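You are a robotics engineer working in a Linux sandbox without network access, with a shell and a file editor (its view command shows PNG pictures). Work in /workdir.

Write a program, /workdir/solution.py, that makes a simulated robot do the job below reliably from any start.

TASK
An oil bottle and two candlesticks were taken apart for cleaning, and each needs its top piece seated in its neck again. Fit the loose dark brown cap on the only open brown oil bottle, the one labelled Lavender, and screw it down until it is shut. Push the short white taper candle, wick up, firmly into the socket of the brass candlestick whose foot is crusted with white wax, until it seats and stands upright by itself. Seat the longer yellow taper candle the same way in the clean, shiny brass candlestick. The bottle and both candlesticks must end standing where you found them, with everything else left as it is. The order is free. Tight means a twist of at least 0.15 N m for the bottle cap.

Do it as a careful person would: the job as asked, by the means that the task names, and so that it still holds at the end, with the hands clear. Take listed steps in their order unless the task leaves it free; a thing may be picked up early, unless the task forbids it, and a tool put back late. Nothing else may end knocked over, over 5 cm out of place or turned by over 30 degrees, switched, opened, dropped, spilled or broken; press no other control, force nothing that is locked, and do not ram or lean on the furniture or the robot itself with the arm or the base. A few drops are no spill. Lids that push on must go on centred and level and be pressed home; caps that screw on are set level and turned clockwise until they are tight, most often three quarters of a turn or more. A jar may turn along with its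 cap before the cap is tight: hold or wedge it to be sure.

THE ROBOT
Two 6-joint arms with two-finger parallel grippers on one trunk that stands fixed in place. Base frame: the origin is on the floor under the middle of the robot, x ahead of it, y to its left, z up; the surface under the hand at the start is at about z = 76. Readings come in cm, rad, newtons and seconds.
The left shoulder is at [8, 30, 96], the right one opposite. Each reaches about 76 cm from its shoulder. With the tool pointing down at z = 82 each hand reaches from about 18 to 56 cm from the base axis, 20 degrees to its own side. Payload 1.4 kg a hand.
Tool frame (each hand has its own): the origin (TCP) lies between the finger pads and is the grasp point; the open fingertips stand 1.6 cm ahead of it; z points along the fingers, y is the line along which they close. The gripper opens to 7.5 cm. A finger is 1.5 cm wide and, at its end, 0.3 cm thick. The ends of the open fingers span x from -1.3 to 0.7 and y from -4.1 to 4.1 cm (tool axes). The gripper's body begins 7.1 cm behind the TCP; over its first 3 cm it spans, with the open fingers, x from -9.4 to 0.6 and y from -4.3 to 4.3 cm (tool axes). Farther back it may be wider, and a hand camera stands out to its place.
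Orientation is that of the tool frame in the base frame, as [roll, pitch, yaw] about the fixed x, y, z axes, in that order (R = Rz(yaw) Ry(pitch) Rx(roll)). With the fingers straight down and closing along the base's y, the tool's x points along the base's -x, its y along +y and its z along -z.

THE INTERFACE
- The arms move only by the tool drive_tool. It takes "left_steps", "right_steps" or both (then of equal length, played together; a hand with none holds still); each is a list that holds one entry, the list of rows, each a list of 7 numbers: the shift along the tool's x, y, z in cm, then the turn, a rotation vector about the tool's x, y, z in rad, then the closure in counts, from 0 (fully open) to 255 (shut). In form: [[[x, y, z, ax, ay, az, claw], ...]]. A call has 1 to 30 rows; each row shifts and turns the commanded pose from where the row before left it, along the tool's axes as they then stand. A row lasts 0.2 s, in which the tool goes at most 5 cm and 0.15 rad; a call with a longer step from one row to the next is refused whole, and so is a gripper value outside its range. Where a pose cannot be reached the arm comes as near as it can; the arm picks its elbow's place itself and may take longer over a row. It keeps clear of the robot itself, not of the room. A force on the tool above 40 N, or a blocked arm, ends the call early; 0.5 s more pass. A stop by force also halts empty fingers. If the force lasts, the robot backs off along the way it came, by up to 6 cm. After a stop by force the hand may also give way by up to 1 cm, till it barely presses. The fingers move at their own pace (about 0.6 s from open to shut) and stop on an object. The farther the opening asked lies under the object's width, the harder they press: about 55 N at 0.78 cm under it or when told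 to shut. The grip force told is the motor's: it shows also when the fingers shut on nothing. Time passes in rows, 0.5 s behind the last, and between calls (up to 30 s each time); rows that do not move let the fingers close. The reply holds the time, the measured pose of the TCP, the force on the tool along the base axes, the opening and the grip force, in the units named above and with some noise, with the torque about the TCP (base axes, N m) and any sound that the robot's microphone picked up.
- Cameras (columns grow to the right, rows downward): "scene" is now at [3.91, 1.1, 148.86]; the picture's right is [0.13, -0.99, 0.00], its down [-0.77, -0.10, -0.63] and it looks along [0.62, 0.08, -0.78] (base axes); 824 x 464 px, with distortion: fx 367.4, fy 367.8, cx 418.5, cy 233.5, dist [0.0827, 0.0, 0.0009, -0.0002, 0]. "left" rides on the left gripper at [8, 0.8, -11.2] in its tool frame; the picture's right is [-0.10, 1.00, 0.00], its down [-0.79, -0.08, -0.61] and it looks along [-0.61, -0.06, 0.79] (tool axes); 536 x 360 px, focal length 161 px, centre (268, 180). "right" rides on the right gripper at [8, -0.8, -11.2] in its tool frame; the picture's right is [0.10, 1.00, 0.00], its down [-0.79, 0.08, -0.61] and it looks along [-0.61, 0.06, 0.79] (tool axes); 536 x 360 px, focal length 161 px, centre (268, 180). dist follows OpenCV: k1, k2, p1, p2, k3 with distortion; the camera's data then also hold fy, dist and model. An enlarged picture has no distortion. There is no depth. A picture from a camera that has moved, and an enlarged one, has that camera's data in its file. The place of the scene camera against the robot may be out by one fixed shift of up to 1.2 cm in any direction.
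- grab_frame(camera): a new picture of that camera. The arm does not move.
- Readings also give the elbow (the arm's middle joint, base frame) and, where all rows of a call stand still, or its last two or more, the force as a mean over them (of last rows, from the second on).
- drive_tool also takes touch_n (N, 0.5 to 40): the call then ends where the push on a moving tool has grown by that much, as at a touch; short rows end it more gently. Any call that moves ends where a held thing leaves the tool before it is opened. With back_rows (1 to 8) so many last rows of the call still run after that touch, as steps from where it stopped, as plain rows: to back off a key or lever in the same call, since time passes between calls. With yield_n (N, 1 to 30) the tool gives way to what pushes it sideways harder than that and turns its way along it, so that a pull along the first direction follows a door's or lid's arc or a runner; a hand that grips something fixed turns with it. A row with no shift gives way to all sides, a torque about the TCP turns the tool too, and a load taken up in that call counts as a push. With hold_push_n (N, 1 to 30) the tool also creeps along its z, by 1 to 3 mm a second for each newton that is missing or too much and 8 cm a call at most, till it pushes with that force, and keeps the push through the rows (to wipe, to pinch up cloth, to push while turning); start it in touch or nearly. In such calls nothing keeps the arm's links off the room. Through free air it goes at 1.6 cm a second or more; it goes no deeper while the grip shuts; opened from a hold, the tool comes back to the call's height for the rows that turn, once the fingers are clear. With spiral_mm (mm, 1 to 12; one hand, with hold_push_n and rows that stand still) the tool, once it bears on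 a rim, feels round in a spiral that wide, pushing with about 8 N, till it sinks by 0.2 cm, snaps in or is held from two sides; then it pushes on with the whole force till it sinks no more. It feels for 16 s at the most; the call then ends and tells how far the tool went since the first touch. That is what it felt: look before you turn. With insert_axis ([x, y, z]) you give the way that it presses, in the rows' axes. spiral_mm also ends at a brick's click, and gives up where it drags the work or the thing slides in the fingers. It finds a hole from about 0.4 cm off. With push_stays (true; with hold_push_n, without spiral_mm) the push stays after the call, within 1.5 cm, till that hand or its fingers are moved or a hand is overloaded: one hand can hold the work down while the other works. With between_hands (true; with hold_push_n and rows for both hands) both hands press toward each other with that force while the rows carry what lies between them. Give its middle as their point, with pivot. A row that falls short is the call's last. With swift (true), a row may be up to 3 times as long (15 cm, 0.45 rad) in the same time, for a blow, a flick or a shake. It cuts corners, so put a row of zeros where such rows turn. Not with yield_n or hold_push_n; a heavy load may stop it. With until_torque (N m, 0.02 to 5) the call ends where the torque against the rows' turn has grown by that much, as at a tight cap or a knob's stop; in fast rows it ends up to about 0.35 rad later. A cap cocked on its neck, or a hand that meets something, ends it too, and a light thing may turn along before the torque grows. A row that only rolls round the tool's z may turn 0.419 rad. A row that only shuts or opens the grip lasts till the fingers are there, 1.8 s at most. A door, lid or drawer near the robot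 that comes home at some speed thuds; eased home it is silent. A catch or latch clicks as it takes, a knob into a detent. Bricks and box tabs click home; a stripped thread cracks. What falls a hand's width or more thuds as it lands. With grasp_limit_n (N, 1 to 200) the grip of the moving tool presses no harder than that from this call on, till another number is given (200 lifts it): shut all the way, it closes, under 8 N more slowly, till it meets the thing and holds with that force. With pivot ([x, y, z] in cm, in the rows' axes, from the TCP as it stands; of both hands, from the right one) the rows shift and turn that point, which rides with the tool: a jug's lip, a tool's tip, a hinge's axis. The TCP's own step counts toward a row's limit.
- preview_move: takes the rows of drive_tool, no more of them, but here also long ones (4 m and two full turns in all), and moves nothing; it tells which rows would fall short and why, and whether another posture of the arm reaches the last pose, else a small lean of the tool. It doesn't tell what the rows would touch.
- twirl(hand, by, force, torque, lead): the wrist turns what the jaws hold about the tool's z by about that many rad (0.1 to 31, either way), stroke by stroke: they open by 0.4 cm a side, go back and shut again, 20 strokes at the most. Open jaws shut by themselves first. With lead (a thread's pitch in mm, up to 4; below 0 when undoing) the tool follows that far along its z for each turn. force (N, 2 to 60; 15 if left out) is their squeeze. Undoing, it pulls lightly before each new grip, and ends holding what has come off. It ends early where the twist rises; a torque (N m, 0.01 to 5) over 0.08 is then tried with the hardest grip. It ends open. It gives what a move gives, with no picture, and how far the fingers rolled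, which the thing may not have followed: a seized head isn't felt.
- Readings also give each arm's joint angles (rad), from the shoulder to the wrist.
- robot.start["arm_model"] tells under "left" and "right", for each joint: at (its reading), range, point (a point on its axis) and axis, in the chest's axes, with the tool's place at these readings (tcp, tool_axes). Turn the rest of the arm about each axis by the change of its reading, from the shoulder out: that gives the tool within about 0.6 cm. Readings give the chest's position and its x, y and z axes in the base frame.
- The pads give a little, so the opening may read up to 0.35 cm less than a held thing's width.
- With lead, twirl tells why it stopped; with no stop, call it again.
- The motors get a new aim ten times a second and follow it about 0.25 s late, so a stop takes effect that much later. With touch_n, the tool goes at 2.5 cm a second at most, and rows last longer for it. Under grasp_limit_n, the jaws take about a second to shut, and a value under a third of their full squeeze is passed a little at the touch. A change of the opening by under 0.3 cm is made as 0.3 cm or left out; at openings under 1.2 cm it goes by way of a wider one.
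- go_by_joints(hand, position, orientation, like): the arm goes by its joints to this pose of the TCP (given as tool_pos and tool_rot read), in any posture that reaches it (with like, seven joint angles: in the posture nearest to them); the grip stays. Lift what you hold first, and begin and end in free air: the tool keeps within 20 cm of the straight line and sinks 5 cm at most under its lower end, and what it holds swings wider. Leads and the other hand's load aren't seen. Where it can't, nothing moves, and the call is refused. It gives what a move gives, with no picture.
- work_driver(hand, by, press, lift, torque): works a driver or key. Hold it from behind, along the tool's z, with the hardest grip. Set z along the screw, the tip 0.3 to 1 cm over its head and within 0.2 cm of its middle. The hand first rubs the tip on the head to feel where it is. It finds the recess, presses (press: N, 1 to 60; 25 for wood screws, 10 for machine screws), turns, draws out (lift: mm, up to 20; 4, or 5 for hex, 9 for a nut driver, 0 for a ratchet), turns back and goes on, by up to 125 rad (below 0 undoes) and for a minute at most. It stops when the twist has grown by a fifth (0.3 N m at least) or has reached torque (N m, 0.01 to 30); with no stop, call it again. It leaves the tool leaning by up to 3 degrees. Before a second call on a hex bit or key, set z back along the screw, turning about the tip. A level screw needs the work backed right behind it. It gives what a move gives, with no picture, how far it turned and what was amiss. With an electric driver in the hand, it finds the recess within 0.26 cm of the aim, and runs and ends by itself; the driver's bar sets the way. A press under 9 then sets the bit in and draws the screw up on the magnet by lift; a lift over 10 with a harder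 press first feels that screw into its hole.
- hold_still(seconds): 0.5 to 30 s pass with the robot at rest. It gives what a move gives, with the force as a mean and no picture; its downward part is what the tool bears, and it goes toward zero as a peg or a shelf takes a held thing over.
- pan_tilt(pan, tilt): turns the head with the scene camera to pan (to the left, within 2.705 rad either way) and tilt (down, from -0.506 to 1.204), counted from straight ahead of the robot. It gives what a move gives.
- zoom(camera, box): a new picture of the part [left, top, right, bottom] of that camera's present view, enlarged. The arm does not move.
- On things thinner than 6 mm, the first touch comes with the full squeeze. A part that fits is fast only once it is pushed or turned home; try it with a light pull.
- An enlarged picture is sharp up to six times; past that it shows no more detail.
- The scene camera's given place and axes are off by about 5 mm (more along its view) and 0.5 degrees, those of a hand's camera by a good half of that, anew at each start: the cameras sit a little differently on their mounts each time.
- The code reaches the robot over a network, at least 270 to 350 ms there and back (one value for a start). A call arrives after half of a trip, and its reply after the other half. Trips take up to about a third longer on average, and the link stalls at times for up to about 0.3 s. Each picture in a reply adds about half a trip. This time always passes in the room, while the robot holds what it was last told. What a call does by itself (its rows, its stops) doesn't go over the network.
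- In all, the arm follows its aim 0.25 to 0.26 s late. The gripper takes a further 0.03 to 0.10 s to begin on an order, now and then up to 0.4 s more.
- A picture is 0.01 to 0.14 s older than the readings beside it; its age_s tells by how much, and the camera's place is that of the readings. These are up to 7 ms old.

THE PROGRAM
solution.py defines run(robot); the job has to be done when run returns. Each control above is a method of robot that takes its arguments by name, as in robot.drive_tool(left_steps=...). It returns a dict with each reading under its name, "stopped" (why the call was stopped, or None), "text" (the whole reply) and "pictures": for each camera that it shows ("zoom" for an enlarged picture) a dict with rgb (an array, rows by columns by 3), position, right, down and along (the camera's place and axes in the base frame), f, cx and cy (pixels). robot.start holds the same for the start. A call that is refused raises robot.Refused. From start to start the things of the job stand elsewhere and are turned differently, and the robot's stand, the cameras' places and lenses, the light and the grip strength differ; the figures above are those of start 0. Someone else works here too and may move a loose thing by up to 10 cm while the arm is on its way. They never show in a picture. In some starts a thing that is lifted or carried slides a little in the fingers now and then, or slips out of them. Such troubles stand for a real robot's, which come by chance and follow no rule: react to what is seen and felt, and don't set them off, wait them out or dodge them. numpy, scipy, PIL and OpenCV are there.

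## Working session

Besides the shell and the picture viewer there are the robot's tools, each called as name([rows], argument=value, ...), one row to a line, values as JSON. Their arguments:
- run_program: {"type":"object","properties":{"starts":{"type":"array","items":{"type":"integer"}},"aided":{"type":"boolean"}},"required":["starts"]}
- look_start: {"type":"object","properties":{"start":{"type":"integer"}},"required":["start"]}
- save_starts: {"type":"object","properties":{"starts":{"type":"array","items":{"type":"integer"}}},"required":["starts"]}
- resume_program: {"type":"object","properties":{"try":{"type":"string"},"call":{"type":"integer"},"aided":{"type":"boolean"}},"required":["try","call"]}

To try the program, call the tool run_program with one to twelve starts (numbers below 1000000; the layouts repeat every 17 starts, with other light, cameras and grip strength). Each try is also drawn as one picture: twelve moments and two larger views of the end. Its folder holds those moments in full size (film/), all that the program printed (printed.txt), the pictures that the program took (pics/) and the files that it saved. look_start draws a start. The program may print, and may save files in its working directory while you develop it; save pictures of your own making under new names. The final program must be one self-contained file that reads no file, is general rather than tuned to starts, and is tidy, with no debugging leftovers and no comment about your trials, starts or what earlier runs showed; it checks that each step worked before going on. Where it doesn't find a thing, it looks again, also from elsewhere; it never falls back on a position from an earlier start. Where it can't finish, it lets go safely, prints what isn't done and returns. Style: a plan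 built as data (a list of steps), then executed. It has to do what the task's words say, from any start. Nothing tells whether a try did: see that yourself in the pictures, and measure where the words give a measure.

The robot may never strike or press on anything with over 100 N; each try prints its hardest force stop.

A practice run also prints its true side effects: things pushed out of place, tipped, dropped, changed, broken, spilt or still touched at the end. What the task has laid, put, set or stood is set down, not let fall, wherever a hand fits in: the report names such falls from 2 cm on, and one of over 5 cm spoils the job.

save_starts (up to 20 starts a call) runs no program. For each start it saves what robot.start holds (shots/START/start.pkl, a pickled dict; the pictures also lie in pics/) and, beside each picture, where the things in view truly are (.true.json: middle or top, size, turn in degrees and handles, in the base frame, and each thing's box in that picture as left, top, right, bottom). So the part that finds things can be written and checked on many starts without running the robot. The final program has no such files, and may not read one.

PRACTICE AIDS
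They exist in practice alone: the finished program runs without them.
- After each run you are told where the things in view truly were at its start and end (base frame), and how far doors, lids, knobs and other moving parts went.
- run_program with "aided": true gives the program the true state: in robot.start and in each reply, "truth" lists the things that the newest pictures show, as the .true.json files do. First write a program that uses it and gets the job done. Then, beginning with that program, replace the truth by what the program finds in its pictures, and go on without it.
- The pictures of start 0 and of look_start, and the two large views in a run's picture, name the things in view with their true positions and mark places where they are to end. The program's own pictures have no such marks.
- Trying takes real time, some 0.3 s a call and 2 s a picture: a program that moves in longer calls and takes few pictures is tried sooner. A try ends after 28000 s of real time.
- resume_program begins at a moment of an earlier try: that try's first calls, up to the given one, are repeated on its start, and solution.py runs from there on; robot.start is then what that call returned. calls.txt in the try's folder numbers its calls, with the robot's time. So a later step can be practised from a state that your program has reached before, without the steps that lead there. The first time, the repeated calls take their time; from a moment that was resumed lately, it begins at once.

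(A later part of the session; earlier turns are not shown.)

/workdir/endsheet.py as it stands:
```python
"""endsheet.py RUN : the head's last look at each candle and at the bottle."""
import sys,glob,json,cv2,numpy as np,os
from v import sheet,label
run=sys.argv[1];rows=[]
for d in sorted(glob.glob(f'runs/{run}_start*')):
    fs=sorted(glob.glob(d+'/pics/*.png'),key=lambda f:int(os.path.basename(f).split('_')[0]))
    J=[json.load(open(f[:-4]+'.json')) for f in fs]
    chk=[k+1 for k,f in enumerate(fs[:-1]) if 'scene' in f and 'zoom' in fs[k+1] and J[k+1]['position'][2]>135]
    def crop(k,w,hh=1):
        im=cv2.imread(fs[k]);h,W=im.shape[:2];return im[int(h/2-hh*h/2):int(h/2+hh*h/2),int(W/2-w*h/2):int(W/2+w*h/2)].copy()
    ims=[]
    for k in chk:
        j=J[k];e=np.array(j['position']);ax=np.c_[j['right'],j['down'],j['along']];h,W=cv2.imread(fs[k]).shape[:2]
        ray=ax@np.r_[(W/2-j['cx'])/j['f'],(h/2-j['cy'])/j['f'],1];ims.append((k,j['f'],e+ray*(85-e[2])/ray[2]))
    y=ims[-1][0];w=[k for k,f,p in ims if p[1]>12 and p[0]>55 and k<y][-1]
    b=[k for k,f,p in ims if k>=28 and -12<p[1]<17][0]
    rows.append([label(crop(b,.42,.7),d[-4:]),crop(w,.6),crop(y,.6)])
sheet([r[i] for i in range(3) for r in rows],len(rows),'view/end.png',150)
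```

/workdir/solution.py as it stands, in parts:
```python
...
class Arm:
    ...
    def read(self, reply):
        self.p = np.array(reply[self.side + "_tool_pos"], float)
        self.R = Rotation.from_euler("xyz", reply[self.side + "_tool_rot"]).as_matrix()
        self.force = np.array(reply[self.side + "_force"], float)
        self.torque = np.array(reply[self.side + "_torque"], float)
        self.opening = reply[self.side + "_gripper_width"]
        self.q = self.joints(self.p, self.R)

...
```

```bash
cd /workdir && python3 endsheet.py 047; md5sum solution.py runs/047_start412022/solution.py; grep -nE "open\(|pickle|truth|json|imwrite|sleep|DEV|start ?[0-9]" solution.py; echo "--"; grep -h "twist" runs/04[67]_*/printed.txt | grep -o "[0-9]\.[0-9]*" | sort -n | sed -n '1p;$p'; for p in "left the tool" "not seen where" "fingers shut" "All done"; do echo "$p: $(grep -l "$p" runs/04[67]_*/printed.txt | sed 's/.*start//;s/\/.*//' | tr '\n' ' ')"; done
```

```text
37237446763cf133a711ef4150b8ca43  solution.py
37237446763cf133a711ef4150b8ca43  runs/047_start412022/solution.py
--
0.37
0.64
left the tool: 412006 412010 830007 412011 412016 
not seen where: 412000 412001 412003 412004 412008 412010 412021 
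fingers shut: 412009 
All done: 412000 412001 412002 412003 412004 412005 412006 412007 412008 412009 412010 412011 412012 412013 412014 412015 412016 412017 412018 412019 412020 412021 412022 
```

View /workdir/view/end.png

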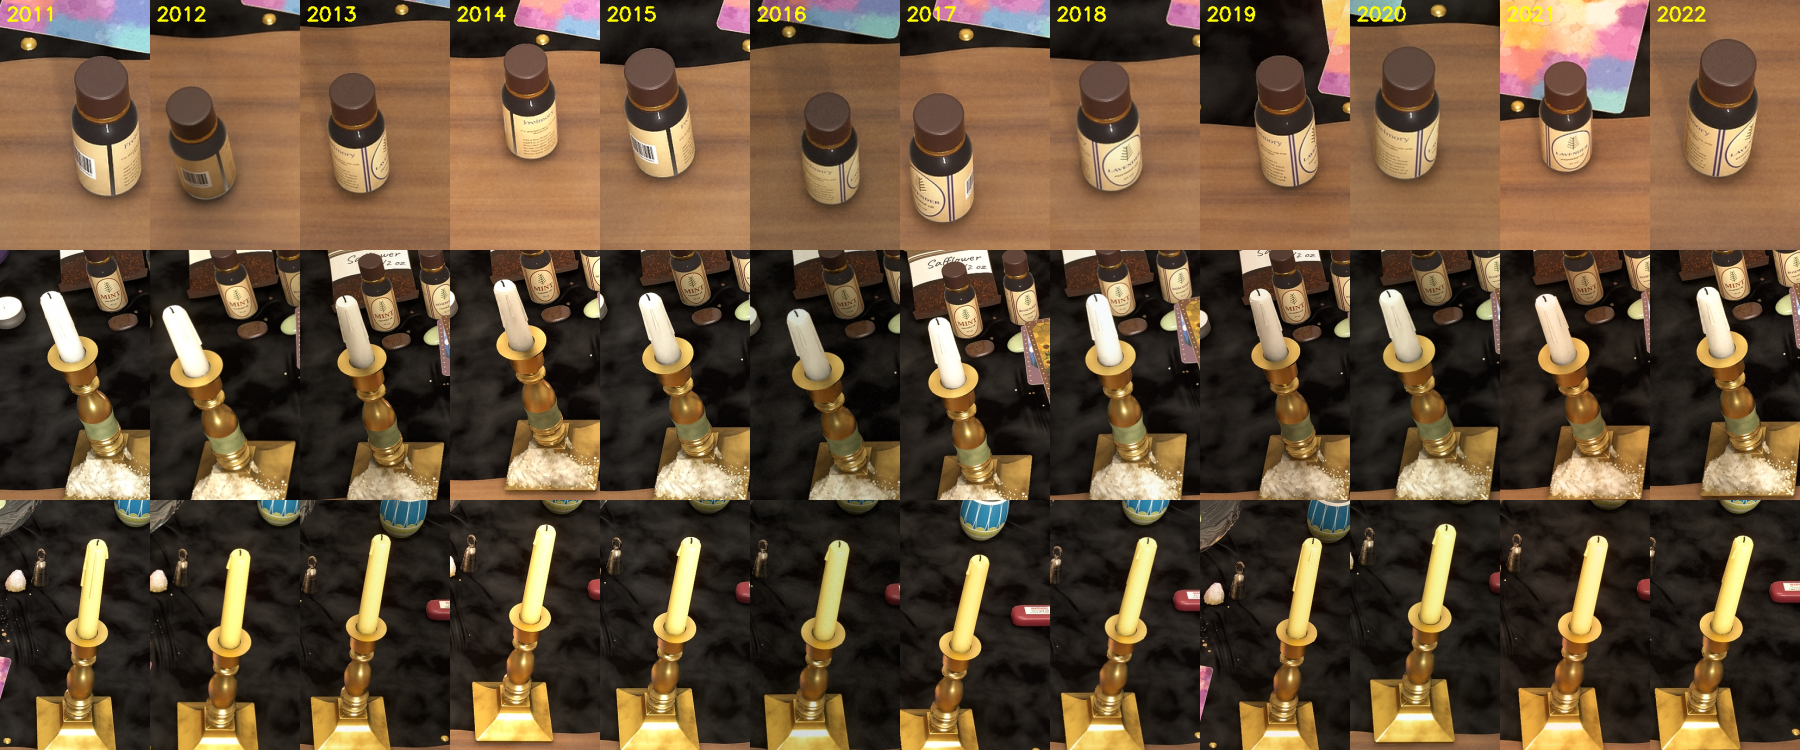

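```bash
cd /workdir && md5sum solution.py old/solution_046.py && wc -l solution.py && python3 -c "import ast;ast.parse(open('solution.py').read());print('parses')" && grep -nE "open\(|pickle|np\.load|imread|imwrite|truth" solution.py | head
```

```text
37237446763cf133a711ef4150b8ca43  solution.py
37237446763cf133a711ef4150b8ca43  old/solution_046.py
1438 solution.py
parses
```

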